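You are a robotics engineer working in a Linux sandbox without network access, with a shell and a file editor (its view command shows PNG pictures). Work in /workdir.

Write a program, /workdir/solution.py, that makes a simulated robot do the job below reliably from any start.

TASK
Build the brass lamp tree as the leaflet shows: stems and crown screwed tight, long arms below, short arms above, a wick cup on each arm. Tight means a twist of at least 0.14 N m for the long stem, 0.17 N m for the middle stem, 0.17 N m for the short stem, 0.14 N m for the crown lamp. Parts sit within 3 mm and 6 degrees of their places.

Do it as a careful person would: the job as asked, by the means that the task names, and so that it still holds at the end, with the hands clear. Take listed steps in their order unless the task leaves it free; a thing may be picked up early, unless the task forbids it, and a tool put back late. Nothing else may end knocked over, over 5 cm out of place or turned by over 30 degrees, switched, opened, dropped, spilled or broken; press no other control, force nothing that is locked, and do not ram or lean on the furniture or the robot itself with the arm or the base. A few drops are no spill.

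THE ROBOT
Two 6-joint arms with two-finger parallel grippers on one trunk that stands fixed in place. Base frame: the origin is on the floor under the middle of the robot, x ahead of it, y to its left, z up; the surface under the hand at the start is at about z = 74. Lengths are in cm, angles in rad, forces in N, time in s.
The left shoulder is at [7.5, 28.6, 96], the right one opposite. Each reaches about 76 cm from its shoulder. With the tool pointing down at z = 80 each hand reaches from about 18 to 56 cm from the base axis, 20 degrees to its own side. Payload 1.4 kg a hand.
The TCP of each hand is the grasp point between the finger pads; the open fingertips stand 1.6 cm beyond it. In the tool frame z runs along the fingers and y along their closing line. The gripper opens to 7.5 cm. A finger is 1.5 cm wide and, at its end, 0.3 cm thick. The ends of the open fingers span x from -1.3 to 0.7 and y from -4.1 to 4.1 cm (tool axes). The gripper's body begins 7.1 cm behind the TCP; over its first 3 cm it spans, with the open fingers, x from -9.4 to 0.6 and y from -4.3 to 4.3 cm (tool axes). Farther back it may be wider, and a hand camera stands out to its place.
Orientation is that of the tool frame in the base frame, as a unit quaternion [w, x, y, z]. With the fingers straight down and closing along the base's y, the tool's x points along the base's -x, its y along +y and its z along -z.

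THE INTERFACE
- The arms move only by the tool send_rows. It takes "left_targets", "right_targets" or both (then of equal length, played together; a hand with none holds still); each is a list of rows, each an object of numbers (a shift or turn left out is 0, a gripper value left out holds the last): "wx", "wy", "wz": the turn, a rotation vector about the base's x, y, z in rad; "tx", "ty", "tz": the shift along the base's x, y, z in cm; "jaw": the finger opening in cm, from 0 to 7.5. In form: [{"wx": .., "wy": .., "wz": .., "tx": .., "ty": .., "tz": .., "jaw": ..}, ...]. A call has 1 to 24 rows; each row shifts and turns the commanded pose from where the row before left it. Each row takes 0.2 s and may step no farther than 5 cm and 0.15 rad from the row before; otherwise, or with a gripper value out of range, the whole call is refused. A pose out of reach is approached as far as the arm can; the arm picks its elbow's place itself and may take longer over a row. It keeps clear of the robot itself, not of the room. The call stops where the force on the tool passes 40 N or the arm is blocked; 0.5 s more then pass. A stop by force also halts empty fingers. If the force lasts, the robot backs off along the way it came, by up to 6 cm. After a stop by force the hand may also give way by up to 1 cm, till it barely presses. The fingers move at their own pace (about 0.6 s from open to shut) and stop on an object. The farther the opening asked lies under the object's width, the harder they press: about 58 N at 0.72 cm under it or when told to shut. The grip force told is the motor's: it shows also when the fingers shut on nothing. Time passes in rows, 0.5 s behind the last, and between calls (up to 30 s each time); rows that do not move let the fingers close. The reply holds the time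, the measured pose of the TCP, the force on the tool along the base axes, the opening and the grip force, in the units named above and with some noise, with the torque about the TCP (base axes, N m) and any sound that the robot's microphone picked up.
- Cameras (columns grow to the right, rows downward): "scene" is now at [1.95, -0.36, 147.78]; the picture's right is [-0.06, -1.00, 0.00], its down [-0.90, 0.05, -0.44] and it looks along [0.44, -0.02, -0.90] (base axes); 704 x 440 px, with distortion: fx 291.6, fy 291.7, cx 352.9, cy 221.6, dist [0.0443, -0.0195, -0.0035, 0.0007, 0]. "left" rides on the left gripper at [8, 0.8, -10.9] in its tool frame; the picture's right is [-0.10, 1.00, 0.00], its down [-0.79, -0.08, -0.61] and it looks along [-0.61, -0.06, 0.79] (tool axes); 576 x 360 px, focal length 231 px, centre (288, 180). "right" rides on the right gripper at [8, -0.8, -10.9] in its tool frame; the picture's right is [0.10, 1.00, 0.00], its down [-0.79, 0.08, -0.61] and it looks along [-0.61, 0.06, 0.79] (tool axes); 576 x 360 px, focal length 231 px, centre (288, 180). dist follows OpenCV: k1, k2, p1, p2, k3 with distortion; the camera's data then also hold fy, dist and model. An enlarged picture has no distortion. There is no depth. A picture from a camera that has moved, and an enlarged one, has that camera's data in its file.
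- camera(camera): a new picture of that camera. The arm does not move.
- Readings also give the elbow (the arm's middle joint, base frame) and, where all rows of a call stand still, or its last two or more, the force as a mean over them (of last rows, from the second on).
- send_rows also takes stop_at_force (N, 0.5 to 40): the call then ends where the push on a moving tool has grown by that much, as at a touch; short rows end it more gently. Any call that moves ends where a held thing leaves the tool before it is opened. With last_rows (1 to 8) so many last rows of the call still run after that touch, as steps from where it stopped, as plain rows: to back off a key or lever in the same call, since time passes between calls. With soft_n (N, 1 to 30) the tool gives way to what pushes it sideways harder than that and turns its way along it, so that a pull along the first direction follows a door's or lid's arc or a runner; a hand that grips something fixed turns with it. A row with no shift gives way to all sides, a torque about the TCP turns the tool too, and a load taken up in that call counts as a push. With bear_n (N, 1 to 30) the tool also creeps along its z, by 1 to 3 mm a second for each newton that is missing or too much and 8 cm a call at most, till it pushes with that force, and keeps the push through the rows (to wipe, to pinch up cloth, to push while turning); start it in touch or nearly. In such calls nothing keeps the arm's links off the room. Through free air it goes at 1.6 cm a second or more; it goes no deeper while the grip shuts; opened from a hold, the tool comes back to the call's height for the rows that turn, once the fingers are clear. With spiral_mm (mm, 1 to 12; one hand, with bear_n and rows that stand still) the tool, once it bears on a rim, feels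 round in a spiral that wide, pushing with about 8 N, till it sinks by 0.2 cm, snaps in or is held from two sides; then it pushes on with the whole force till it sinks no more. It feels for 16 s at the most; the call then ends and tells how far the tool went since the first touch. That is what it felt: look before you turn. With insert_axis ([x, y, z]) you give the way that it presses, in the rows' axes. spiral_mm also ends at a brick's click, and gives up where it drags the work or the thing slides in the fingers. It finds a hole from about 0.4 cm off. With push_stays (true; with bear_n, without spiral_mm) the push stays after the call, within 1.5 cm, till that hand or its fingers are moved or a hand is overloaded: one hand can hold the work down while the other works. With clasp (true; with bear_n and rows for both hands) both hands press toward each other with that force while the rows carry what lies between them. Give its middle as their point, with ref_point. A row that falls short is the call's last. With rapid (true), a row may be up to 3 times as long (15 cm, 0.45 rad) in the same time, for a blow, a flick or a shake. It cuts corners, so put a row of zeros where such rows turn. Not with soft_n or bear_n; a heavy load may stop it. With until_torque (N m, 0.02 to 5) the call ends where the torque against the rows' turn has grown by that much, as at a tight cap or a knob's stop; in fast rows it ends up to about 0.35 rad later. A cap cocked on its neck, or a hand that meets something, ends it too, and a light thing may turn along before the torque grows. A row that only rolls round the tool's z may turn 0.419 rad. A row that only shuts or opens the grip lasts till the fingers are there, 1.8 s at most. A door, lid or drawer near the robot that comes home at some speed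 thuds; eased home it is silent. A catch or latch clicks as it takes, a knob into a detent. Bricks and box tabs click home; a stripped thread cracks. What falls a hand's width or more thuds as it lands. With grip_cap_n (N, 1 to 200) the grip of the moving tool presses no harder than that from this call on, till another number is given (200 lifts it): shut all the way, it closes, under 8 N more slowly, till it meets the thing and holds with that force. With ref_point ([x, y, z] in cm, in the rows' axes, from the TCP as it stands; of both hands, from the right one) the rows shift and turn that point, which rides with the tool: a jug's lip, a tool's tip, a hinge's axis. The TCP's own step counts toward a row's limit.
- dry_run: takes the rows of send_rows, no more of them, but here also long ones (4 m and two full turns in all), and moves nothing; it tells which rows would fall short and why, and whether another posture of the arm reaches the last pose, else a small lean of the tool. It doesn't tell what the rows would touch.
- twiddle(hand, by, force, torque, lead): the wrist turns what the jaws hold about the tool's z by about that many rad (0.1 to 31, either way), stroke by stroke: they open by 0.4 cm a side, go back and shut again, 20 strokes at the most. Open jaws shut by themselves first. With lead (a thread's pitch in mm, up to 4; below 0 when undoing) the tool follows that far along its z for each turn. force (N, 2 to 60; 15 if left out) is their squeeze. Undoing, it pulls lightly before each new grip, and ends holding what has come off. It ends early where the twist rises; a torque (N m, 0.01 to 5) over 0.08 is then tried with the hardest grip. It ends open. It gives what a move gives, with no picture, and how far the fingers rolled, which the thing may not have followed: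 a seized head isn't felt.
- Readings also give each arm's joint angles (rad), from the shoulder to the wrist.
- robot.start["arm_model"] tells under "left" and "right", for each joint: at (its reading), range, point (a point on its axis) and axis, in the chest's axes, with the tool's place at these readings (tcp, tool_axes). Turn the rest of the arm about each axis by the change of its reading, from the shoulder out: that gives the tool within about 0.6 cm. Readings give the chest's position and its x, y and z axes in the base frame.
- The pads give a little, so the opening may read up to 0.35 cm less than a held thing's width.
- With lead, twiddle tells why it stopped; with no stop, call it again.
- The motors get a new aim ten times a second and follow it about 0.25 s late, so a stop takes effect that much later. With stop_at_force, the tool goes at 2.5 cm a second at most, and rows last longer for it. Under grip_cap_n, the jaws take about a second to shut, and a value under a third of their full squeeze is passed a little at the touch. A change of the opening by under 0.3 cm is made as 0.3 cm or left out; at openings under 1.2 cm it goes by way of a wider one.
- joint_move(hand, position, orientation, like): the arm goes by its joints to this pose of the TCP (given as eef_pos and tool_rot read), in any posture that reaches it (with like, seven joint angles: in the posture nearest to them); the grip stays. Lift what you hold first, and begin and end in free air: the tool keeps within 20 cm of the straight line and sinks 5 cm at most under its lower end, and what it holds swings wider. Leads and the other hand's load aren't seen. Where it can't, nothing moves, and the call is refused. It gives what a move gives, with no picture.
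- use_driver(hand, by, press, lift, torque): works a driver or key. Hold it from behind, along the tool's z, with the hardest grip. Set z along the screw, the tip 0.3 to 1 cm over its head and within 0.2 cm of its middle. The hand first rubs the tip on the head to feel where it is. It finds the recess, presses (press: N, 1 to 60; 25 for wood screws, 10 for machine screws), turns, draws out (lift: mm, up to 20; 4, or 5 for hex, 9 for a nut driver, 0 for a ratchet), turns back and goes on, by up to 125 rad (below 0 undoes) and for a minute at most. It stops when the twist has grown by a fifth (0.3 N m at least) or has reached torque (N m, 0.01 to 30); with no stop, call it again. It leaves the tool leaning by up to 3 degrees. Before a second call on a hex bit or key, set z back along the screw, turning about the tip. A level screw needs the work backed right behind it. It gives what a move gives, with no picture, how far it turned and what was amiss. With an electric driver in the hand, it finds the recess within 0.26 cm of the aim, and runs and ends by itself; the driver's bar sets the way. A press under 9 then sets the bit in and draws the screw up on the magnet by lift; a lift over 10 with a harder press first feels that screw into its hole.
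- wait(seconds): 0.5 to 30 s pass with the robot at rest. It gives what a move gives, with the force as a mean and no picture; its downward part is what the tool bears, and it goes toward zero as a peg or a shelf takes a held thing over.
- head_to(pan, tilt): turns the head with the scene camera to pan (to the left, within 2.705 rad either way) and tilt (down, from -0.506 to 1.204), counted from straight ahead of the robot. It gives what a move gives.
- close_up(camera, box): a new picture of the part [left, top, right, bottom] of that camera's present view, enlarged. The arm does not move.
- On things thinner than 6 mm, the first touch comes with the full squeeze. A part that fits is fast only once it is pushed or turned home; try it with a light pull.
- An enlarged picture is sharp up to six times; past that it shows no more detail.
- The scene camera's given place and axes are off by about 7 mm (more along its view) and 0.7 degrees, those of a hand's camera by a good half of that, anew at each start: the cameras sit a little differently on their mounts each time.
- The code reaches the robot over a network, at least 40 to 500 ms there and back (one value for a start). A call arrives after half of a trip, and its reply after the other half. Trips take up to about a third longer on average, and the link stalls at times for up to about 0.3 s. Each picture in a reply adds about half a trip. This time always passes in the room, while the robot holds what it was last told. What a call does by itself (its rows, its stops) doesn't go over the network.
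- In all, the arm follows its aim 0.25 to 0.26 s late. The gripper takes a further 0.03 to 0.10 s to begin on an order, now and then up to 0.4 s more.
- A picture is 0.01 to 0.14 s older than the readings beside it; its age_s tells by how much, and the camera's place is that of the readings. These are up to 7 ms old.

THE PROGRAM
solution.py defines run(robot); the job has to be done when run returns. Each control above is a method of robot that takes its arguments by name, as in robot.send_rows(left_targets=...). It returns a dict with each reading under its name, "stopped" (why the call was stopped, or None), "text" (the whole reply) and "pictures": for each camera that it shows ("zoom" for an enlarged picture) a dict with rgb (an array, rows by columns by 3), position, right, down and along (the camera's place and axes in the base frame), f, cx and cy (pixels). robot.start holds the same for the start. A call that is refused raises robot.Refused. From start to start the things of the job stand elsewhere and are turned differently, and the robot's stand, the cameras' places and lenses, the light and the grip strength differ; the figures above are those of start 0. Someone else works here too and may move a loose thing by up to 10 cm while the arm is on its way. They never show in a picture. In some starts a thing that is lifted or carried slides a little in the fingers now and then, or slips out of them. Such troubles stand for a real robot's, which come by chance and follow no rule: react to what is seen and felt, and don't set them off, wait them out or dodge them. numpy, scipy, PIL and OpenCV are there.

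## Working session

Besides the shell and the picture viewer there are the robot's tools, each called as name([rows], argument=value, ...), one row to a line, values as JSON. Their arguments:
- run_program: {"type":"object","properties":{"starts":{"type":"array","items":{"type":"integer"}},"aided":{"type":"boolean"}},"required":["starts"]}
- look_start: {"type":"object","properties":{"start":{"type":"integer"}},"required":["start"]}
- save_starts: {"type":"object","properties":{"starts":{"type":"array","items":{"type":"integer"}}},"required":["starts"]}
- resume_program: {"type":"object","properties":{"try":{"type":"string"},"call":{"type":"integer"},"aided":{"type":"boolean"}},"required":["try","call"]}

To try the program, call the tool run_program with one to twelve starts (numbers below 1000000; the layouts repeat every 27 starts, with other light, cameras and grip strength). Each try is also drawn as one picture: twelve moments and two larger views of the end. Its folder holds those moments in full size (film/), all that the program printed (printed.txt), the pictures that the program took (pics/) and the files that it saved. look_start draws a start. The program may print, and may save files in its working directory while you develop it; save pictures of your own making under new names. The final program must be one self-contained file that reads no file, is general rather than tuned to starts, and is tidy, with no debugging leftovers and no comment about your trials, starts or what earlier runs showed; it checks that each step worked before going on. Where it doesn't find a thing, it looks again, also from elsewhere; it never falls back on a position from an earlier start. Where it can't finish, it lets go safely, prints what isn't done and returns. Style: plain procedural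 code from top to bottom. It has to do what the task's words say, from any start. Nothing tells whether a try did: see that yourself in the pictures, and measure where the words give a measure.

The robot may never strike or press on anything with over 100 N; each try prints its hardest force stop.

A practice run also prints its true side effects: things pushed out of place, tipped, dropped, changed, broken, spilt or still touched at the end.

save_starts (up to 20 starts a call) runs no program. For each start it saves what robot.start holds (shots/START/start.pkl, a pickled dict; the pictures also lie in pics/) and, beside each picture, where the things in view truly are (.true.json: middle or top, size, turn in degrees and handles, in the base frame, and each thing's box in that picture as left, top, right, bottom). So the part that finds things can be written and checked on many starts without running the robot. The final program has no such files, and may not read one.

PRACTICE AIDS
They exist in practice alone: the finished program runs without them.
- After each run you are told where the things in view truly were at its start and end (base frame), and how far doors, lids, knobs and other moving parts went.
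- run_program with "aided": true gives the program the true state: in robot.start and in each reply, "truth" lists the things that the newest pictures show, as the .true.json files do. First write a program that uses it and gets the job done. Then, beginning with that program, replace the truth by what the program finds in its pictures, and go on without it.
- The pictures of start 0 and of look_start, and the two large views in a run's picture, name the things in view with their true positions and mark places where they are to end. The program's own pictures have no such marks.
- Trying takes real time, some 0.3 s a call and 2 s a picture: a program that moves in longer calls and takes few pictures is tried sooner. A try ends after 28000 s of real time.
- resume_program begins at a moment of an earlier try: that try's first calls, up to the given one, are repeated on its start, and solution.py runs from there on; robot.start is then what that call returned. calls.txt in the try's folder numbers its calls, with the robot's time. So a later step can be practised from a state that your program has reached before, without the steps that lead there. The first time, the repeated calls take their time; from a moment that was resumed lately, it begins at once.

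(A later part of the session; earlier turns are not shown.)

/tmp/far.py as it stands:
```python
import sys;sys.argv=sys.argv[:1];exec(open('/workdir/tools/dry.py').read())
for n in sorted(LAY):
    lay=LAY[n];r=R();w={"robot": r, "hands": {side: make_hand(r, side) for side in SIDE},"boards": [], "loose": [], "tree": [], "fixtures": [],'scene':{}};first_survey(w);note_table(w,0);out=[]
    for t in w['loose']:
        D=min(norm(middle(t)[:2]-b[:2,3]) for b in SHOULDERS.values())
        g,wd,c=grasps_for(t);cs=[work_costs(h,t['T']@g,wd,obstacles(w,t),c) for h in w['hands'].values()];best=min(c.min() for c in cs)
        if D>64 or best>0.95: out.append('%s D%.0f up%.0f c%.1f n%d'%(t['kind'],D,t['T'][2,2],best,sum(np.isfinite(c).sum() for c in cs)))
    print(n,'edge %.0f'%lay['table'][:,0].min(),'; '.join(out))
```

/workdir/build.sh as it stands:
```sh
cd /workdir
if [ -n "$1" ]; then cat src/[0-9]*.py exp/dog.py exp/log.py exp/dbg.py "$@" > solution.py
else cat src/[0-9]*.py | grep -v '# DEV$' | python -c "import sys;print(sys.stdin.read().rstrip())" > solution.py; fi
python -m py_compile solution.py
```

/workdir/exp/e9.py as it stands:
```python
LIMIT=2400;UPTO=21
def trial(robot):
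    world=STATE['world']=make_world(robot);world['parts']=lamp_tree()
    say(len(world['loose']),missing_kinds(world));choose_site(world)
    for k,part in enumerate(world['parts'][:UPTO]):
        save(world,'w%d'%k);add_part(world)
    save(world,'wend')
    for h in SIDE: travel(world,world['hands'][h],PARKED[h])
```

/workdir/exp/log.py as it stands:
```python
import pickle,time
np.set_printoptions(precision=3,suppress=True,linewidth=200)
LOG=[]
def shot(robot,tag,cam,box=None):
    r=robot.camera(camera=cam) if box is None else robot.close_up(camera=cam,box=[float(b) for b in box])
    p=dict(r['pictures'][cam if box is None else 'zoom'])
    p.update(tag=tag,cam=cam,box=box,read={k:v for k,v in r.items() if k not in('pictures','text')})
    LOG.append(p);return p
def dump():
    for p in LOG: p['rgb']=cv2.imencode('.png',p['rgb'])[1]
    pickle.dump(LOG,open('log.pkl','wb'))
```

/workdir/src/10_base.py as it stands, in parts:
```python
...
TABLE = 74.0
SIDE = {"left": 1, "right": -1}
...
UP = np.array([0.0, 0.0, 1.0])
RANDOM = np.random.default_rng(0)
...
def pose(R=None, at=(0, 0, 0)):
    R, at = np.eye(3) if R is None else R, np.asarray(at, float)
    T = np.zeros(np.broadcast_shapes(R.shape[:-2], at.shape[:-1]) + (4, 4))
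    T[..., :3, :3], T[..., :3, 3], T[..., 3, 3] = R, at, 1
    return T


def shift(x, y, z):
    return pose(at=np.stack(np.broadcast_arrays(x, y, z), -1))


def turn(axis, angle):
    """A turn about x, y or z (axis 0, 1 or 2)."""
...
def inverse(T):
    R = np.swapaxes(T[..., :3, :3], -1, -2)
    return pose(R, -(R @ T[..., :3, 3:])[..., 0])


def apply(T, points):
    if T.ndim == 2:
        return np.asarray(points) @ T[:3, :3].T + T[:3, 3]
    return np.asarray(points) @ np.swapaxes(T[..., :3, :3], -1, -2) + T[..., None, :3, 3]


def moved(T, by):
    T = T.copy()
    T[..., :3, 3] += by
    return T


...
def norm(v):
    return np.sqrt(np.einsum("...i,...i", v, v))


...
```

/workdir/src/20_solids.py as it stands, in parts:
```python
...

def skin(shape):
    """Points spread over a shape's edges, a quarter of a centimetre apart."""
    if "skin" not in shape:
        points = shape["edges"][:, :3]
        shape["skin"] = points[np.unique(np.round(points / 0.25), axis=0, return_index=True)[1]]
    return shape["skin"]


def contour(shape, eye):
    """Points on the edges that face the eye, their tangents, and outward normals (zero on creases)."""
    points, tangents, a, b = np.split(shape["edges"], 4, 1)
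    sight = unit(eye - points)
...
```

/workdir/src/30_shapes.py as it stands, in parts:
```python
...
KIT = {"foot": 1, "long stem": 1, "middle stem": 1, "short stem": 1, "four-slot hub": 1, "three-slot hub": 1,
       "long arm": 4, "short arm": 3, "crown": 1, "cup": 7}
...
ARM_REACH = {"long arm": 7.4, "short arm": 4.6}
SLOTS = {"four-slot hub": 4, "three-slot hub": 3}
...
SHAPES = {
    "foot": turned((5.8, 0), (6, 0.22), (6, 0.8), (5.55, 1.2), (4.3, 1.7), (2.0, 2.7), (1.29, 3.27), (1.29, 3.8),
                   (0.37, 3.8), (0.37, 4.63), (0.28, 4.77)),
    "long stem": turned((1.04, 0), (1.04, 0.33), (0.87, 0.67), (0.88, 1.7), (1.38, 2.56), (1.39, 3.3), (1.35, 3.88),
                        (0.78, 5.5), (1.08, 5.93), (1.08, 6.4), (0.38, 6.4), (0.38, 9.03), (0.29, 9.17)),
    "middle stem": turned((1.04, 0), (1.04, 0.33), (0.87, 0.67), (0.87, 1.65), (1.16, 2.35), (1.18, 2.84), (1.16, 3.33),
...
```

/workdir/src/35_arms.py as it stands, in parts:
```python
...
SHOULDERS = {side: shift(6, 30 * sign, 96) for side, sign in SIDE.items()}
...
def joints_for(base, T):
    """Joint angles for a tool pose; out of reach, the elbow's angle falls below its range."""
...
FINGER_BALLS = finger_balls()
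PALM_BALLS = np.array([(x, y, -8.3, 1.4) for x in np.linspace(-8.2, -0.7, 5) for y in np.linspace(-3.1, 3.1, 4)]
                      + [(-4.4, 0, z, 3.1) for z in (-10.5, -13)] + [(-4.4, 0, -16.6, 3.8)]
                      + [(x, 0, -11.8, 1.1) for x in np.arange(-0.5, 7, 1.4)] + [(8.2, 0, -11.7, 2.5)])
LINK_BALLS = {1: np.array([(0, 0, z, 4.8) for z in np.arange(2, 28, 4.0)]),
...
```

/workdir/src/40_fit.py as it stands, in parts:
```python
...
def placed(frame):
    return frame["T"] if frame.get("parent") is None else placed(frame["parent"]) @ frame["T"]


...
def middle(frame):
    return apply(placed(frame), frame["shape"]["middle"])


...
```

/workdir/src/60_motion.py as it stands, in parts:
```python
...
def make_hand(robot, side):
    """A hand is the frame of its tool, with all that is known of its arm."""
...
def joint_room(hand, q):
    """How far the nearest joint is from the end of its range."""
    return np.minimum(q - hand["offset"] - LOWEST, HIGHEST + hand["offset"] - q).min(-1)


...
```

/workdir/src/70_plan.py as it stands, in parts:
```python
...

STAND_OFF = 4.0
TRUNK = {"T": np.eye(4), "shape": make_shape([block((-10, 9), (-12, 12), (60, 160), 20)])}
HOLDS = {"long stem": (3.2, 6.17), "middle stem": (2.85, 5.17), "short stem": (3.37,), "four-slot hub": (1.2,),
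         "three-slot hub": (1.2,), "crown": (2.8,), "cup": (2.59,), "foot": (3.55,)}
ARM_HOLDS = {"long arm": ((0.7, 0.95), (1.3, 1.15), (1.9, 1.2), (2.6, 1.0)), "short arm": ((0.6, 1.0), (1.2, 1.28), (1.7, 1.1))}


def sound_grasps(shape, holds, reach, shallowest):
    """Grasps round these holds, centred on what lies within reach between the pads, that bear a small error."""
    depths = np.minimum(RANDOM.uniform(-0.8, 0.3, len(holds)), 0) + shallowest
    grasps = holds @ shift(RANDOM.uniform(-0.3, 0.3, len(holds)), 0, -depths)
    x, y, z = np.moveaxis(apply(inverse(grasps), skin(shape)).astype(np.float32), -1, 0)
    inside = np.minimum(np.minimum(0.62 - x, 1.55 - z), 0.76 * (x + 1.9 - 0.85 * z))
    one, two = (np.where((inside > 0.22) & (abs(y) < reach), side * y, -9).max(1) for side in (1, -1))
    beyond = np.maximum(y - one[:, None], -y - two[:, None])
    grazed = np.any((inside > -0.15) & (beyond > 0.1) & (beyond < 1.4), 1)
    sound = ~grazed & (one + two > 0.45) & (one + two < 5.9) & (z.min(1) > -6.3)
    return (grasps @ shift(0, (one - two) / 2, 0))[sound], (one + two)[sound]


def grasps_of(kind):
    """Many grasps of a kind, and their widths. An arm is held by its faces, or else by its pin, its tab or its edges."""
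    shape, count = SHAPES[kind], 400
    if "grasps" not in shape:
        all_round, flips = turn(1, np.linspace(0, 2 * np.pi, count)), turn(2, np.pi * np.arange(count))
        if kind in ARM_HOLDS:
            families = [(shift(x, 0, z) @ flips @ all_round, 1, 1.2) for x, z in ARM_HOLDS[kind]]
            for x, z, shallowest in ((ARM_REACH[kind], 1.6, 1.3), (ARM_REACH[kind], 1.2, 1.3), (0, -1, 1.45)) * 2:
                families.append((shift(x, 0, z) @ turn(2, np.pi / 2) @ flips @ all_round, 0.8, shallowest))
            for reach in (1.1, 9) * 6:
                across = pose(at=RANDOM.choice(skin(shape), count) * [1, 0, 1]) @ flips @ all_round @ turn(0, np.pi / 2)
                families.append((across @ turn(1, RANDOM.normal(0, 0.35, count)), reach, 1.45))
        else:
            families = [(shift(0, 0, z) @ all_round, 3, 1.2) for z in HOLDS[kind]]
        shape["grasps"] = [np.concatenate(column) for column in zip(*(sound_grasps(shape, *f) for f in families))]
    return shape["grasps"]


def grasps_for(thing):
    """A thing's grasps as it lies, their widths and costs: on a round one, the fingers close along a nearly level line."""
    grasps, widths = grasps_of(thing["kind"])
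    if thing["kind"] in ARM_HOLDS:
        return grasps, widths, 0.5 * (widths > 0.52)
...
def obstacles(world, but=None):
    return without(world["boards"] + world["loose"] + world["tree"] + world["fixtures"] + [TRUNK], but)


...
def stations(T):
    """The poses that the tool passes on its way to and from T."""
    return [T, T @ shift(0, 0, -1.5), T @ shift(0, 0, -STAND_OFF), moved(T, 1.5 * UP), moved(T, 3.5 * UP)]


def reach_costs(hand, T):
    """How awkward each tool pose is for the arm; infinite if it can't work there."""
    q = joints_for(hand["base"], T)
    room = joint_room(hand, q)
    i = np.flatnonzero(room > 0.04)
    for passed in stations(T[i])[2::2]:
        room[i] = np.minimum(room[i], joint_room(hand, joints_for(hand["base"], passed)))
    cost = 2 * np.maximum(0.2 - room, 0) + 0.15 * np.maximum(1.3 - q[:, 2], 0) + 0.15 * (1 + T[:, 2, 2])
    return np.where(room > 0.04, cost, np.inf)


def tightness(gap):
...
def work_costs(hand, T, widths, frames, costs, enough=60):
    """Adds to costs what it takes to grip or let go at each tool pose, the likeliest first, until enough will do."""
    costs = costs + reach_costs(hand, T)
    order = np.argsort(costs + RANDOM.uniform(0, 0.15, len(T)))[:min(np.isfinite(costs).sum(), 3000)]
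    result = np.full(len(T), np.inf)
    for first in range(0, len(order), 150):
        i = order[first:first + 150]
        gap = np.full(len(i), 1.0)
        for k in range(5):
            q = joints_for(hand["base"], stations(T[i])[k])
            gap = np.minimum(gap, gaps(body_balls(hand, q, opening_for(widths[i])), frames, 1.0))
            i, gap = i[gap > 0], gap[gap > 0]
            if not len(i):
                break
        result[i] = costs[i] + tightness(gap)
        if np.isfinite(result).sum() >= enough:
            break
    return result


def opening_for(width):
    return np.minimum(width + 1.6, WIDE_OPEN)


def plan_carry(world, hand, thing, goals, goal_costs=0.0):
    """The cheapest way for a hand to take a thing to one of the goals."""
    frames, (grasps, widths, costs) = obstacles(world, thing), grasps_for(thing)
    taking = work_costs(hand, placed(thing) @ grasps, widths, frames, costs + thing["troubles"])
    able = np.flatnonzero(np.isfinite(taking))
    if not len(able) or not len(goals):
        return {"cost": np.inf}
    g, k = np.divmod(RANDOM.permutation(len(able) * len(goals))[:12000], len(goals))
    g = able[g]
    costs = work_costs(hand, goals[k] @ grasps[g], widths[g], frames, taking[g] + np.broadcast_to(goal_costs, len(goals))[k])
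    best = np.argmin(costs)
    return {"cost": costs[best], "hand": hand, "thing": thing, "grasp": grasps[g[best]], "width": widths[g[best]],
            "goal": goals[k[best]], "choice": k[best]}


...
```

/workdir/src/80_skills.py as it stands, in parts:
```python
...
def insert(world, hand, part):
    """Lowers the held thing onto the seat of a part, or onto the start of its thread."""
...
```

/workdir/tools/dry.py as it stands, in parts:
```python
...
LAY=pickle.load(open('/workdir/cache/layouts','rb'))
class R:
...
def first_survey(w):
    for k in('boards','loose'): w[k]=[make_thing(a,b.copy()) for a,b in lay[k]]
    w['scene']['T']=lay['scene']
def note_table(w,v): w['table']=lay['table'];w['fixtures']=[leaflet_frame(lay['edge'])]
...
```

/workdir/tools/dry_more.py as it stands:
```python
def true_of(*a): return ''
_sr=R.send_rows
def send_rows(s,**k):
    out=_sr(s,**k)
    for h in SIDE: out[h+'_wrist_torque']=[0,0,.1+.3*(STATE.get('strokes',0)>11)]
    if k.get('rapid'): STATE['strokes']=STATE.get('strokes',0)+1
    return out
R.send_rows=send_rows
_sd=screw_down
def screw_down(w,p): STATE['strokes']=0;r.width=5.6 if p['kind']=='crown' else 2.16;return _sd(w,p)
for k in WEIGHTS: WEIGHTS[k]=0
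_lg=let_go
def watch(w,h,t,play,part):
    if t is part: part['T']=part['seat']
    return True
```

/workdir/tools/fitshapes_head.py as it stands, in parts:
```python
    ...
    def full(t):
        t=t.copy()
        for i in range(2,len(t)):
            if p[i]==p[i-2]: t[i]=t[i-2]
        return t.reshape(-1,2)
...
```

```bash
cd /workdir && python - <<'E'
import sys;sys.path.insert(0,'tools');from ed import *
sub('''[(8.2, 0, -11.7, 2.5)])''','''[(7.7, y, -12.5, 2.05) for y in (-0.7, 0.7)])''')
sub('''HOLDS = {"long stem": (3.2, 6.17), "middle stem": (2.85, 5.17), "short stem": (3.37,), "four-slot hub": (1.2,),
         "three-slot hub": (1.2,), "crown": (2.8,), "cup": (2.59,), "foot": (3.55,)}
ARM_HOLDS = {"long arm": ((0.7, 0.95), (1.3, 1.15), (1.9, 1.2), (2.6, 1.0)), "short arm": ((0.6, 1.0), (1.2, 1.28), (1.7, 1.1))}''',
'''HOLDS = {"long stem": {6.17: 0.1, 3.2: 0, 8.2: 0.7}, "middle stem": {5.17: 0.1, 2.85: 0, 7.2: 0.7},
         "short stem": {3.37: 0, 4.3: 0.7}, "four-slot hub": {1.2: 0}, "three-slot hub": {1.2: 0},
         "crown": {2.8: 0}, "cup": {2.59: 0}, "foot": {3.55: 0}}
ARM_HOLDS = {"long arm": ((0.7, 0.95), (1.3, 1.15), (1.9, 1.2), (2.6, 1.0), (3.5, 0.45)),
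             "short arm": ((0.6, 1.0), (1.2, 1.28), (1.7, 1.1), (2.3, 0.6))}''')
fn('sound_grasps','''
def sound_grasps(shape, holds, reach, shallowest, cost):
    """Grasps round these holds, centred on what lies within reach between the pads, that bear a small error."""
    depths = np.minimum(RANDOM.uniform(-0.8, 0.3, len(holds)), 0) + shallowest
    grasps = holds @ shift(RANDOM.uniform(-0.3, 0.3, len(holds)), 0, -depths)
    x, y, z = np.moveaxis(apply(inverse(grasps), skin(shape)).astype(np.float32), -1, 0)
    inside = np.minimum(np.minimum(0.62 - x, 1.55 - z), 0.76 * (x + 1.9 - 0.85 * z))
    one, two = (np.where((inside > 0.22) & (abs(y) < reach), side * y, -9).max(1) for side in (1, -1))
    beyond = np.maximum(y - one[:, None], -y - two[:, None])
    grazed = np.any((inside > -0.15) & (beyond > 0.1) & (beyond < 1.4), 1)
    sound = ~grazed & (one + two > 0.45) & (one + two < 5.9) & (z.min(1) > -6.3)
    return (grasps @ shift(0, (one - two) / 2, 0))[sound], (one + two)[sound], np.full(sound.sum(), cost)
''')
fn('grasps_of','''
def grasps_of(kind):
    """Many grasps of a kind, their widths and costs. An arm is held by its faces, or else by its pin or its edges."""
    shape, count = SHAPES[kind], 400
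    if "grasps" not in shape:
        all_round, flips = turn(1, np.linspace(0, 2 * np.pi, count)), turn(2, np.pi * np.arange(count))
        if kind in ARM_HOLDS:
            families = [(shift(x, 0, z) @ flips @ all_round, 1, 1.2, 0.15 * max(x - 2, 0)) for x, z in ARM_HOLDS[kind]]
            for z in (1.2, 1.4, 1.6):
                for spins in (turn(2, np.pi / 2) @ flips, turn(2, np.arange(count))):
                    leans = turn(1, np.pi + RANDOM.choice((-1, 1), count) * RANDOM.normal(0.85, 0.17, count))
                    families.append((shift(ARM_REACH[kind], 0, z) @ spins @ leans, 0.4, 1.3, 0.5))
            for reach in (1.1, 9) * 3:
                across = pose(at=RANDOM.choice(skin(shape), count) * [1, 0, 1]) @ flips @ all_round @ turn(0, np.pi / 2)
                families.append((across @ turn(1, RANDOM.normal(0, 0.35, count)), reach, 1.45, 0.8))
        else:
            radii, heights = shape["solids"][0]["outline"].T
            families = [(shift(0, 0, z) @ all_round, radii[abs(heights - z) < 0.7 if kind in SLOTS else abs(heights - z) < 0.4].max(initial=0.38) + 0.1, 1.2, cost)
                        for z, cost in HOLDS[kind].items()] * 2
        shape["grasps"] = [np.concatenate(column) for column in zip(*(sound_grasps(shape, *f) for f in families))]
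    return shape["grasps"]
''')
sub('''            radii, heights = shape["solids"][0]["outline"].T
            families = [(shift(0, 0, z) @ all_round, radii[abs(heights - z) < 0.7 if kind in SLOTS else abs(heights - z) < 0.4].max(initial=0.38) + 0.1, 1.2, cost)
                        for z, cost in HOLDS[kind].items()] * 2''','''            radii, heights = norm(skin(shape)[:, :2]), skin(shape)[:, 2]
            families = [(shift(0, 0, z) @ all_round, radii[abs(heights - z) < 0.2].max() + 0.1, 1.2, cost)
                        for z, cost in HOLDS[kind].items()] * 2''')
fn('skin','''
def skin(shape):
    """Points spread over a shape's edges and turned flanks, a quarter of a centimetre apart."""
    if "skin" not in shape:
        round_about = turn(2, np.arange(16) * np.pi / 8)
        points = np.vstack([shape["edges"][:, :3]] + [
            solid["at"] + apply(round_about, np.insert(solid["flanks"][:, :2], 1, 0, 1)).reshape(-1, 3)
            for solid in shape["solids"] if "at" in solid])
        shape["skin"] = points[np.unique(np.round(points / 0.25), axis=0, return_index=True)[1]]
    return shape["skin"]
''')
fn('grasps_for','''
def grasps_for(thing, count=2500, askew=0.0):
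    """Some grasps of a thing as it lies, their widths and costs. Fingers that come askew turn it as they close."""
    chosen = RANDOM.integers(len(grasps_of(thing["kind"])[0]), size=count)
    grasps, widths, costs = (column[chosen] for column in grasps_of(thing["kind"]))
    if thing["kind"] in HOLDS:
        spins = turn(2, np.arange(0, 2 * np.pi, 0.03))
        grasps = RANDOM.choice(spins[abs((placed(thing) @ spins)[:, 2, 1]) < 0.25 + askew], count) @ grasps
        costs = costs + np.maximum(abs(grasps[:, :3, 1] @ placed(thing)[2, :3]) - 0.15, 0)
    skews = RANDOM.triangular(-1, 0, 1, (2, count)) * askew
    grasps = grasps @ shift(0, 0, 1) @ turn(0, skews[0]) @ turn(2, skews[1]) @ shift(0, 0, -1)
    return grasps, widths, costs + norm(skews.T) * (1 + widths / 2)
''')
fn('reach_costs','''
def reach_costs(hand, T):
    """How awkward each tool pose is for the arm; infinite if it can't work there."""
    q, outmost = joints_for(hand["base"], T), np.vstack([FINGER_BALLS[:4], PALM_BALLS[[0, 3, 16, 19, 22, -2, -1]]])
    room = np.where(np.all(T[:, 2, :3] @ outmost[:, :3].T + T[:, 2, 3:] > TABLE + 1.1 * outmost[:, 3], 1), joint_room(hand, q), 0)
    i = np.flatnonzero(room > 0.04)
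    for passed in stations(T[i])[2::2]:
        room[i] = np.minimum(room[i], joint_room(hand, joints_for(hand["base"], passed)))
    cost = 2 * np.maximum(0.2 - room, 0) + 0.15 * np.maximum(1.3 - q[:, 2], 0) + 0.2 * (1 + T[:, 2, 2])
    return np.where(room > 0.04, cost, np.inf)
''')
sub('''    frames, (grasps, widths, costs) = obstacles(world, thing), grasps_for(thing)
    taking = work_costs(hand, placed(thing) @ grasps, widths, frames, costs + thing["troubles"])
    able = np.flatnonzero(np.isfinite(taking))
    if not len(able) or not len(goals):
        return {"cost": np.inf}
    g, k = np.divmod(RANDOM.permutation(len(able) * len(goals))[:12000], len(goals))
    g = able[g]
''','''    frames, (grasps, widths, taking) = obstacles(world, thing), ways_to_take(world, hand, thing)
    if not len(grasps) or not len(goals):
        return {"cost": np.inf}
    g, k = np.divmod(RANDOM.permutation(len(grasps) * len(goals))[:20000], len(goals))
''')
sub('''def plan_carry(''','''def ways_to_take(world, hand, thing, also=()):
    """The grasps by which a hand can take a thing where it lies, their widths and costs."""
    for count, askew in ((2500, 0), (15000, 0), (40000, 0.5)):
        grasps, widths, costs = grasps_for(thing, count, askew)
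        T = placed(thing) @ grasps
        costs = costs + thing["troubles"] + 0.3 * np.maximum(-T[:, 2, 0], 0)
        costs = work_costs(hand, T, widths, obstacles(world, thing) + list(also), costs, 300)
        if np.isfinite(costs).sum() > 12 or norm((middle(thing) - hand["base"][:3, 3])[:2]) > 78:
            break
    return [column[np.isfinite(costs)] for column in (grasps, widths, costs)]


def plan_carry(''')
E
bash build.sh exp/e9.py; sed -i "s/g,wd,c=grasps_for(t);cs=\[work_costs(h,t\['T'\]@g,wd,obstacles(w,t),c) for h in w\['hands'\].values()\];best=min(c.min() for c in cs)/cs=[ways_to_take(w,h,t)[2] for h in w['hands'].values()];best=min(c.min(initial=99) for c in cs)/; s/D>64/D>67/" /tmp/far.py; cat >> /tmp/far.py <<'E'
for k in KIT:
    g,w,c=grasps_of(k);print(k,len(skin(SHAPES[k])),[(float(u.round(2)),int((c==u).sum()),float(w[c==u].min().round(2)),float(w[c==u].max().round(2)),int(np.degrees(np.arccos(-g[c==u][:,2,2])).min())) for u in np.unique(c)])
E
time python /tmp/far.py
```

```text
Traceback (most recent call last):
  File "/tmp/far.py", line 6, in <module>
    cs=[ways_to_take(w,h,t)[2] for h in w['hands'].values()];best=min(c.min(initial=99) for c in cs)
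        ~~~~~~~~~~~~^^^^^^^
  File "/workdir/solution.py", line 1487, in ways_to_take
    grasps, widths, costs = grasps_for(thing, count, askew)
                            ~~~~~~~~~~^^^^^^^^^^^^^^^^^^^^^
  File "/workdir/solution.py", line 1405, in grasps_for
    chosen = RANDOM.integers(len(grasps_of(thing["kind"])[0]), size=count)
  File "numpy/random/_generator.pyx", line 677, in numpy.random._generator.Generator.integers
  File "numpy/random/_bounded_integers.pyx", line 1334, in numpy.random._bounded_integers._rand_int64
ValueError: high <= 0

real	0m0.724s
user	0m0.510s
sys	0m0.123s
```

```bash
cd /workdir && python - <<'E'
import sys;sys.path.insert(0,'tools');from ed import *
sub('(beyond > 0.1)','(beyond > 0.3)');sub('"foot": {3.55: 0}','"foot": {3.75: 0}')
E
bash build.sh exp/e9.py; time python /tmp/far.py
```

```text
Traceback (most recent call last):
  File "/tmp/far.py", line 6, in <module>
    cs=[ways_to_take(w,h,t)[2] for h in w['hands'].values()];best=min(c.min(initial=99) for c in cs)
        ~~~~~~~~~~~~^^^^^^^
  File "/workdir/solution.py", line 1487, in ways_to_take
    grasps, widths, costs = grasps_for(thing, count, askew)
                            ~~~~~~~~~~^^^^^^^^^^^^^^^^^^^^^
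  File "/workdir/solution.py", line 1405, in grasps_for
    chosen = RANDOM.integers(len(grasps_of(thing["kind"])[0]), size=count)
                                 ~~~~~~~~~^^^^^^^^^^^^^^^
  File "/workdir/solution.py", line 1397, in grasps_of
    families = [(shift(0, 0, z) @ all_round, radii[abs(heights - z) < 0.2].max() + 0.1, 1.2, cost)
                                             ~~~~~~~~~~~~~~~~~~~~~~~~~~~~~~~~~^^
ValueError: zero-size array to reduction operation maximum which has no identity

real	0m1.457s
user	0m1.375s
sys	0m0.064s
```

```bash
cd /workdir && grep -n "def skin" -A10 src/20_solids.py; python - <<'E'
exec(open('/workdir/solution.py').read().split('import signal')[0])
for k in HOLDS: print(k,len(skin(SHAPES[k])),np.unique(skin(SHAPES[k])[:,2].round(1)))
E
```

```text
102:def skin(shape):
103-    """Points spread over a shape's edges and turned flanks, a quarter of a centimetre apart."""
104-    if "skin" not in shape:
105-        round_about = turn(2, np.arange(16) * np.pi / 8)
106-        points = np.vstack([shape["edges"][:, :3]] + [
107-            solid["at"] + apply(round_about, np.insert(solid["flanks"][:, :2], 1, 0, 1)).reshape(-1, 3)
108-            for solid in shape["solids"] if "at" in solid])
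109-        shape["skin"] = points[np.unique(np.round(points / 0.25), axis=0, return_index=True)[1]]
110-    return shape["skin"]
111-
112-
long stem 727 [0.  0.3 0.4 0.5 0.6 0.7 0.9 1.2 1.5 1.6 1.7 1.8 1.9 2.1 2.4 2.6 2.9 3.3
 3.5 3.7 3.9 4.2 4.4 4.5 4.6 4.8 4.9 5.  5.2 5.3 5.5 5.7 5.8 5.9 6.2 6.4
 6.5 6.7 6.9 7.2 7.4 7.7 8.  8.1 8.4 8.7 9.  9.1 9.2]
middle stem 657 [0.  0.3 0.4 0.5 0.6 0.7 0.9 1.2 1.4 1.6 1.7 1.9 2.  2.1 2.4 2.8 2.9 3.3
 3.4 3.5 3.7 3.9 4.  4.2 4.3 4.5 4.7 4.8 4.9 5.2 5.4 5.5 5.7 5.9 6.2 6.4
 6.7 7.  7.1 7.4 7.7 8.  8.1 8.2]
short stem 407 [0.  0.3 0.4 0.5 0.6 0.7 0.9 1.2 1.4 1.6 1.7 2.  2.1 2.3 2.4 2.5 2.7 2.9
 3.  3.1 3.6 3.7 3.9 4.2 4.4 4.6]
four-slot hub 464 [0.  0.1 0.2 0.3 0.5 0.6 0.8 0.9 1.  1.2 1.3 1.5 1.6 1.7 1.8]
three-slot hub 424 [0.  0.1 0.2 0.3 0.5 0.6 0.8 0.9 1.  1.2 1.3 1.5 1.6 1.7 1.8]
crown 930 [0.  0.2 0.5 0.7 0.9 1.1 1.2 1.3 1.4 1.5 1.6 1.8 1.9 2.  2.1 2.2 2.4 2.5
 2.6 2.7 2.8 2.9 3.3 3.5 3.6 3.8 3.9 4.  4.1 4.2 4.4 4.6 4.7 4.9 5.1 5.4
 5.6]
cup 477 [0.  0.2 0.6 0.9 1.2 1.3 1.4 1.6 1.7 1.8 1.9 2.  2.1 2.2 2.3 2.4 2.5 2.6
 2.7 3. ]
foot 992 [0.  0.1 0.2 0.4 0.7 0.8 1.  1.2 1.3 1.4 1.5 1.6 1.7 1.8 1.9 2.  2.1 2.2
 2.3 2.4 2.5 2.6 2.7 2.8 2.9 3.1 3.3 3.5 3.8 4.  4.1 4.4 4.6]
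```

```bash
cd /workdir && python - <<'E'
import sys;sys.path.insert(0,'tools');from ed import *
sub('abs(heights - z) < 0.2','abs(heights - z) < 0.3')
E
bash build.sh exp/e9.py; time python /tmp/far.py
```

```text
0 edge 27 
1 edge 27 cup D68 up1 c0.4 n48
2 edge 26 cup D68 up1 c0.4 n49; long arm D67 up1 c0.6 n30
3 edge 18 
4 edge 27 
5 edge 21 long arm D52 up-0 c1.0 n27
6 edge 20 short arm D47 up-0 c1.0 n36
7 edge 32 crown D69 up1 c0.4 n80; short arm D53 up-0 c1.2 n36; long arm D68 up1 c0.8 n59; long arm D68 up1 c1.2 n17
8 edge 27 
9 edge 18 cup D67 up1 c0.4 n118
10 edge 22 
11 edge 21 short arm D53 up0 c1.0 n46
12 edge 32 long arm D52 up0 c1.0 n46; middle stem D67 up-0 c99.0 n0; cup D69 up1 c0.4 n38; long arm D73 up1 c1.0 n63; long arm D68 up1 c0.4 n13
13 edge 27 cup D73 up1 c99.0 n0
14 edge 25 cup D70 up1 c1.2 n12
15 edge 18 
16 edge 27 cup D69 up1 c0.4 n51
17 edge 26 long arm D67 up1 c0.9 n33
18 edge 31 short arm D70 up1 c1.1 n103
19 edge 22 
20 edge 18 
21 edge 27 four-slot hub D67 up1 c0.4 n76
22 edge 26 
23 edge 26 cup D71 up1 c1.9 n2
24 edge 20 
25 edge 18 short arm D46 up-0 c1.0 n31
foot 992 [(0.0, 162, 2.5799999237060547, 2.5799999237060547, 0)]
long stem 727 [(0.0, 800, 2.7799999713897705, 2.7799999713897705, 0), (0.1, 800, 2.1600000858306885, 2.309999942779541, 0), (0.7, 482, 0.7599999904632568, 0.7599999904632568, 0)]
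middle stem 657 [(0.0, 800, 2.359999895095825, 2.359999895095825, 0), (0.1, 800, 2.1600000858306885, 2.359999895095825, 0), (0.7, 480, 0.7599999904632568, 0.7599999904632568, 0)]
short stem 407 [(0.0, 800, 2.140000104904175, 2.1600000858306885, 0), (0.7, 49, 0.7599999904632568, 0.7599999904632568, 0)]
four-slot hub 464 [(0.0, 800, 5.400000095367432, 5.400000095367432, 0)]
three-slot hub 424 [(0.0, 800, 5.0, 5.0, 0)]
long arm 357 [(0.0, 1145, 0.5, 1.5, 0), (0.09, 389, 0.5, 1.5, 0), (0.22, 386, 0.5, 1.5, 0), (0.5, 582, 0.49000000953674316, 0.6800000071525574, 15), (0.8, 672, 0.46000000834465027, 5.860000133514404, 49)]
short arm 278 [(0.0, 1153, 0.5, 1.5, 0), (0.04, 377, 0.5, 1.5, 0), (0.5, 534, 0.47999998927116394, 0.6499999761581421, 18), (0.8, 802, 0.5400000214576721, 5.900000095367432, 44)]
crown 930 [(0.0, 800, 5.599999904632568, 5.599999904632568, 0)]
cup 477 [(0.0, 800, 3.9000000953674316, 3.9000000953674316, 0)]
real	0m30.295s
user	0m29.757s
sys	0m0.454s
```

```bash
cd /workdir && python - <<'E'
import sys;sys.path.insert(0,'tools');from ed import *
sub('flips @ all_round, 1, 1.2,','flips @ all_round, 0.3, 1.2,')
E
bash build.sh exp/e9.py; cat > /tmp/far2.py <<'E'
import sys;sys.argv=sys.argv[:1];exec(open('/workdir/tools/dry.py').read())
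for n,kind in((13,'cup'),(23,'cup'),(14,'cup'),(12,'middle stem')):
    lay=LAY[n];r=R();w={"robot": r, "hands": {side: make_hand(r, side) for side in SIDE},"boards": [], "loose": [], "tree": [], "fixtures": [],'scene':{}};first_survey(w);note_table(w,0);out=[]
    D=lambda t:min(norm(middle(t)[:2]-b[:2,3]) for b in SHOULDERS.values())
    t=max((t for t in w['loose'] if t['kind']==kind),key=D);h=w['hands']['left' if middle(t)[1]>0 else 'right']
    print(n,middle(t),D(t),t['T'][:3,2],'leaf',lay['edge'].round(0).tolist(),[(o['kind'],middle(o).round(0).tolist()) for o in w['loose']+w['boards'] if 0<norm(middle(o)-middle(t))<25])
    for askew in(0,.5):
        g,wd,c=grasps_for(t,100000,askew);T=t['T']@g;q=joints_for(h['base'],T);room=joint_room(h,q);rc=reach_costs(h,T)
        print(askew,(room>.04).sum(),'min lean',np.degrees(np.arccos(-T[room>.04][:,2,2])).min(initial=999),np.isfinite(rc).sum(),np.isfinite(work_costs(h,T,wd,[],c)).sum(),np.isfinite(work_costs(h,T,wd,obstacles(w,t),c)).sum())
E
python /tmp/far2.py
```

```text
13 [ 79.027 -34.35   75.491] 73.15687399027557 [-0.001  0.     1.   ] leaf [[76.0, -21.0, 74.0], [75.0, 22.0, 74.0]] [('long arm', [61.0, -46.0, 75.0]), ('cup', [69.0, -12.0, 75.0]), ('short arm', [55.0, -27.0, 75.0]), ('long arm', [65.0, -22.0, 75.0]), ('rack', [58.0, -27.0, 76.0])]
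0 1852 min lean 60.94542650971941 17 17 0
0.5 1964 min lean 60.01574981408126 19 18 0
23 [ 75.73  -41.25   75.492] 70.631686263101 [-0.001  0.001  1.   ] leaf [[76.0, -17.0, 74.0], [75.0, 26.0, 74.0]] [('cup', [71.0, -24.0, 75.0]), ('short arm', [56.0, -55.0, 75.0]), ('short arm', [68.0, -34.0, 75.0]), ('rack', [58.0, -32.0, 76.0])]
0 3338 min lean 51.9540025882913 318 150 0
0.5 3472 min lean 47.22042510874708 342 150 7
14 [ 75.848 -32.785  75.491] 69.90383704728755 [-0.     0.001  1.   ] leaf [[71.0, -14.0, 74.0], [75.0, 28.0, 74.0]] [('short arm', [55.0, -35.0, 76.0]), ('short arm', [63.0, -23.0, 75.0]), ('rack', [56.0, -24.0, 76.0])]
0 3656 min lean 50.98529564407153 435 150 9
0.5 3896 min lean 37.434672243287025 502 150 39
12 [73.07  34.276 75.183] 67.20590918637977 [ 0.341 -0.937 -0.083] leaf [[81.0, -17.0, 74.0], [79.0, 25.0, 74.0]] [('foot', [59.0, 16.0, 76.0]), ('long stem', [54.0, 39.0, 75.0]), ('peg board', [62.0, 37.0, 75.0])]
0 0 min lean 999.0 0 0 0
0.5 3372 min lean 29.79897719942462 2239 3 1
```

```bash
cd /workdir && python - <<'E'
import sys;sys.path.insert(0,'tools');from ed import *
fn('stations','')
fn('reach_costs','''
def reach_costs(hand, T):
    """How awkward it is for the arm to come down to each tool pose; infinite if it can't."""
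    q = joints_for(hand["base"], T)
    above_table = np.all(T[:, 2, :3] @ OUTMOST[:, :3].T + T[:, 2, 3:] > TABLE + 1.1 * OUTMOST[:, 3], 1)
    room = joint_room(hand, q) * above_table
    i = np.flatnonzero(room > 0.04)
    room[i] = np.minimum(room[i], joint_room(hand, joints_for(hand["base"], moved(T[i], STAND_OFF * UP))))
    cost = 2 * np.maximum(0.2 - room, 0) + 0.15 * np.maximum(1.3 - q[:, 2], 0) + 0.2 * (1 + T[:, 2, 2])
    return np.where(room > 0.04, cost, np.inf)
''')
sub('''STAND_OFF = 4.0
''','''STAND_OFF = 3.8
OUTMOST = np.vstack([FINGER_BALLS[:4], PALM_BALLS[[0, 3, 16, 19, 22, -2, -1]]])
''')
sub('''        for k in range(5):
            q = joints_for(hand["base"], stations(T[i])[k])
''','''        for height in np.linspace(0, STAND_OFF, 3):
            q = joints_for(hand["base"], moved(T[i], height * UP))
''')
sub('width + 1.6','width + 1.3')
sub('(40000, 0.5)','(40000, 0.4), (40000, 0.8)')
E
bash build.sh exp/e9.py; sed -i 's/(0,.5)/(0,.4,.8)/' /tmp/far2.py; python /tmp/far2.py | cut -c1-100;python /tmp/far.py | grep -E "c(1.[3-9]|[2-9])"
```

```text
13 [ 79.027 -34.35   75.491] 73.15687399027557 [-0.001  0.     1.   ] leaf [[76.0, -21.0, 74.0], [75
0 1852 min lean 60.94542650971941 17 17 0
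0.4 1932 min lean 60.95098931210356 10 10 1
0.8 2021 min lean 51.20184343401026 66 50 27
23 [ 75.73  -41.25   75.492] 70.631686263101 [-0.001  0.001  1.   ] leaf [[76.0, -17.0, 74.0], [75.0
0 3389 min lean 51.95214824787847 341 150 0
0.4 3266 min lean 51.9639001387154 318 150 0
0.8 3702 min lean 40.85046838647002 515 150 72
14 [ 75.848 -32.785  75.491] 69.90383704728755 [-0.     0.001  1.   ] leaf [[71.0, -14.0, 74.0], [75
0 3598 min lean 50.98529564407153 461 150 8
0.4 3866 min lean 48.62339831810614 446 150 30
0.8 3994 min lean 37.84604690146115 644 150 76
12 [73.07  34.276 75.183] 67.20590918637977 [ 0.341 -0.937 -0.083] leaf [[81.0, -17.0, 74.0], [79.0,
0 0 min lean 999.0 0 0 0
0.4 2014 min lean 29.991629009440835 1469 0 0
0.8 8739 min lean 30.731970721769013 2540 9 2
12 edge 32 long arm D52 up0 c1.0 n27; middle stem D67 up-0 c2.5 n1; cup D69 up1 c0.4 n54; long arm D73 up1 c1.1 n56; long arm D68 up1 c0.4 n79
13 edge 27 cup D73 up1 c2.5 n8
14 edge 25 cup D70 up1 c1.3 n56
23 edge 26 cup D71 up1 c1.8 n23
```

```bash
cd /workdir && python - <<'E'
import sys;sys.path.insert(0,'tools');from ed import *
fn('sound_grasps','''
def sound_grasps(shape, holds, reach, shallowest, costs, slack=0.3):
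    """Grasps round these holds, centred on what lies within reach between the pads.

    Nothing wider than that by more than slack may lie at the pads' edges.
    """
    depths = np.minimum(RANDOM.uniform(-0.8, 0.3, len(holds)), 0) + shallowest
    grasps = holds @ shift(RANDOM.uniform(-0.3, 0.3, len(holds)) + 0.4 * (shallowest - depths), 0, -depths)
    x, y, z = np.moveaxis(apply(inverse(grasps), skin(shape)).astype(np.float32), -1, 0)
    inside = np.minimum(np.minimum(0.62 - x, 1.55 - z), 0.76 * (x + 1.9 - 0.85 * z))
    one, two = (np.where((inside > 0.22) & (abs(y) < reach), side * y, -9).max(1) for side in (1, -1))
    beyond = np.maximum(y - one[:, None], -y - two[:, None])
    grazed = np.any((inside > -0.15) & (beyond > slack) & (beyond < 1.4), 1)
    sound = ~grazed & (one + two > 0.45) & (one + two < 5.9) & (z.min(1) > -6.3)
    return (grasps @ shift(0, (one - two) / 2, 0))[sound], (one + two)[sound], (costs + 0 * one)[sound]
''')
sub('''            families = [(shift(0, 0, z) @ all_round, radii[abs(heights - z) < 0.3].max() + 0.1, 1.2, cost)
                        for z, cost in HOLDS[kind].items()] * 2
''','''            families = []
            for z, cost in list(HOLDS[kind].items()) * 3:
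                radius, askew = radii[abs(heights - z) < 0.3].max(), RANDOM.uniform(-0.7, 0.7, count)
                families.append((shift(0, 0, z) @ all_round, radius + 0.1, 1.2, cost))
                if kind != "foot":
                    families.append((shift(0, 0, z) @ turn(0, askew) @ all_round, radius + 0.5, 1.2, cost + 0.1 + 2 * abs(askew),
                                     0.3 if "stem" in kind else 0.05))
''')
fn('grasps_for','''
def grasps_for(thing, count=2500):
    """Some grasps of a thing as it lies, their widths and costs. The fingers had best close along a level line."""
    chosen = RANDOM.integers(len(grasps_of(thing["kind"])[0]), size=count)
    grasps, widths, costs = (column[chosen] for column in grasps_of(thing["kind"]))
    if thing["kind"] in ARM_HOLDS:
        return grasps, widths, costs
    spins = turn(2, np.arange(0, 2 * np.pi, 0.01))
    spins = RANDOM.choice(spins[abs((placed(thing) @ spins)[:, 2, 1]) < RANDOM.uniform(0.2, 0.6, len(spins))], count)
    return spins @ grasps, widths, costs + np.maximum(abs(spins[:, :3, 1] @ placed(thing)[2, :3]) - 0.15, 0)
''')
sub('''    for count, askew in ((2500, 0), (15000, 0), (40000, 0.4), (40000, 0.8)):
        grasps, widths, costs = grasps_for(thing, count, askew)''','''    for count in (3000, 15000, 80000):
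        grasps, widths, costs = grasps_for(thing, count)''')
E
bash build.sh exp/e9.py; sed -i 's/(0,.4,.8)/(0,)/;s/100000,askew/80000/' /tmp/far2.py; python /tmp/far2.py | cut -c1-100;sed -i '/^for k in KIT/,$d' /tmp/far.py; python /tmp/far.py | grep -E "c(1.[3-9]|[2-9])"
```

```text
13 [ 79.027 -34.35   75.491] 73.15687399027557 [-0.001  0.     1.   ] leaf [[76.0, -21.0, 74.0], [75
0 1445 min lean 56.63961097899102 25 25 13
23 [ 75.73  -41.25   75.492] 70.631686263101 [-0.001  0.001  1.   ] leaf [[76.0, -17.0, 74.0], [75.0
0 2581 min lean 37.57809632352661 294 150 25
14 [ 75.848 -32.785  75.491] 69.90383704728755 [-0.     0.001  1.   ] leaf [[71.0, -14.0, 74.0], [75
0 2991 min lean 36.61369722569192 404 150 81
12 [73.07  34.276 75.183] 67.20590918637977 [ 0.341 -0.937 -0.083] leaf [[81.0, -17.0, 74.0], [79.0,
0 225 min lean 34.90408318365547 130 7 6
7 edge 32 crown D69 up1 c0.4 n14; short arm D53 up-0 c1.1 n20; long arm D68 up1 c0.8 n93; long arm D68 up1 c1.6 n26
12 edge 32 long arm D52 up0 c1.0 n41; middle stem D67 up-0 c1.8 n4; cup D69 up1 c0.4 n56; long arm D73 up1 c0.9 n57; long arm D68 up1 c0.4 n28
13 edge 27 cup D73 up1 c1.9 n4
23 edge 26 cup D71 up1 c1.4 n61
```

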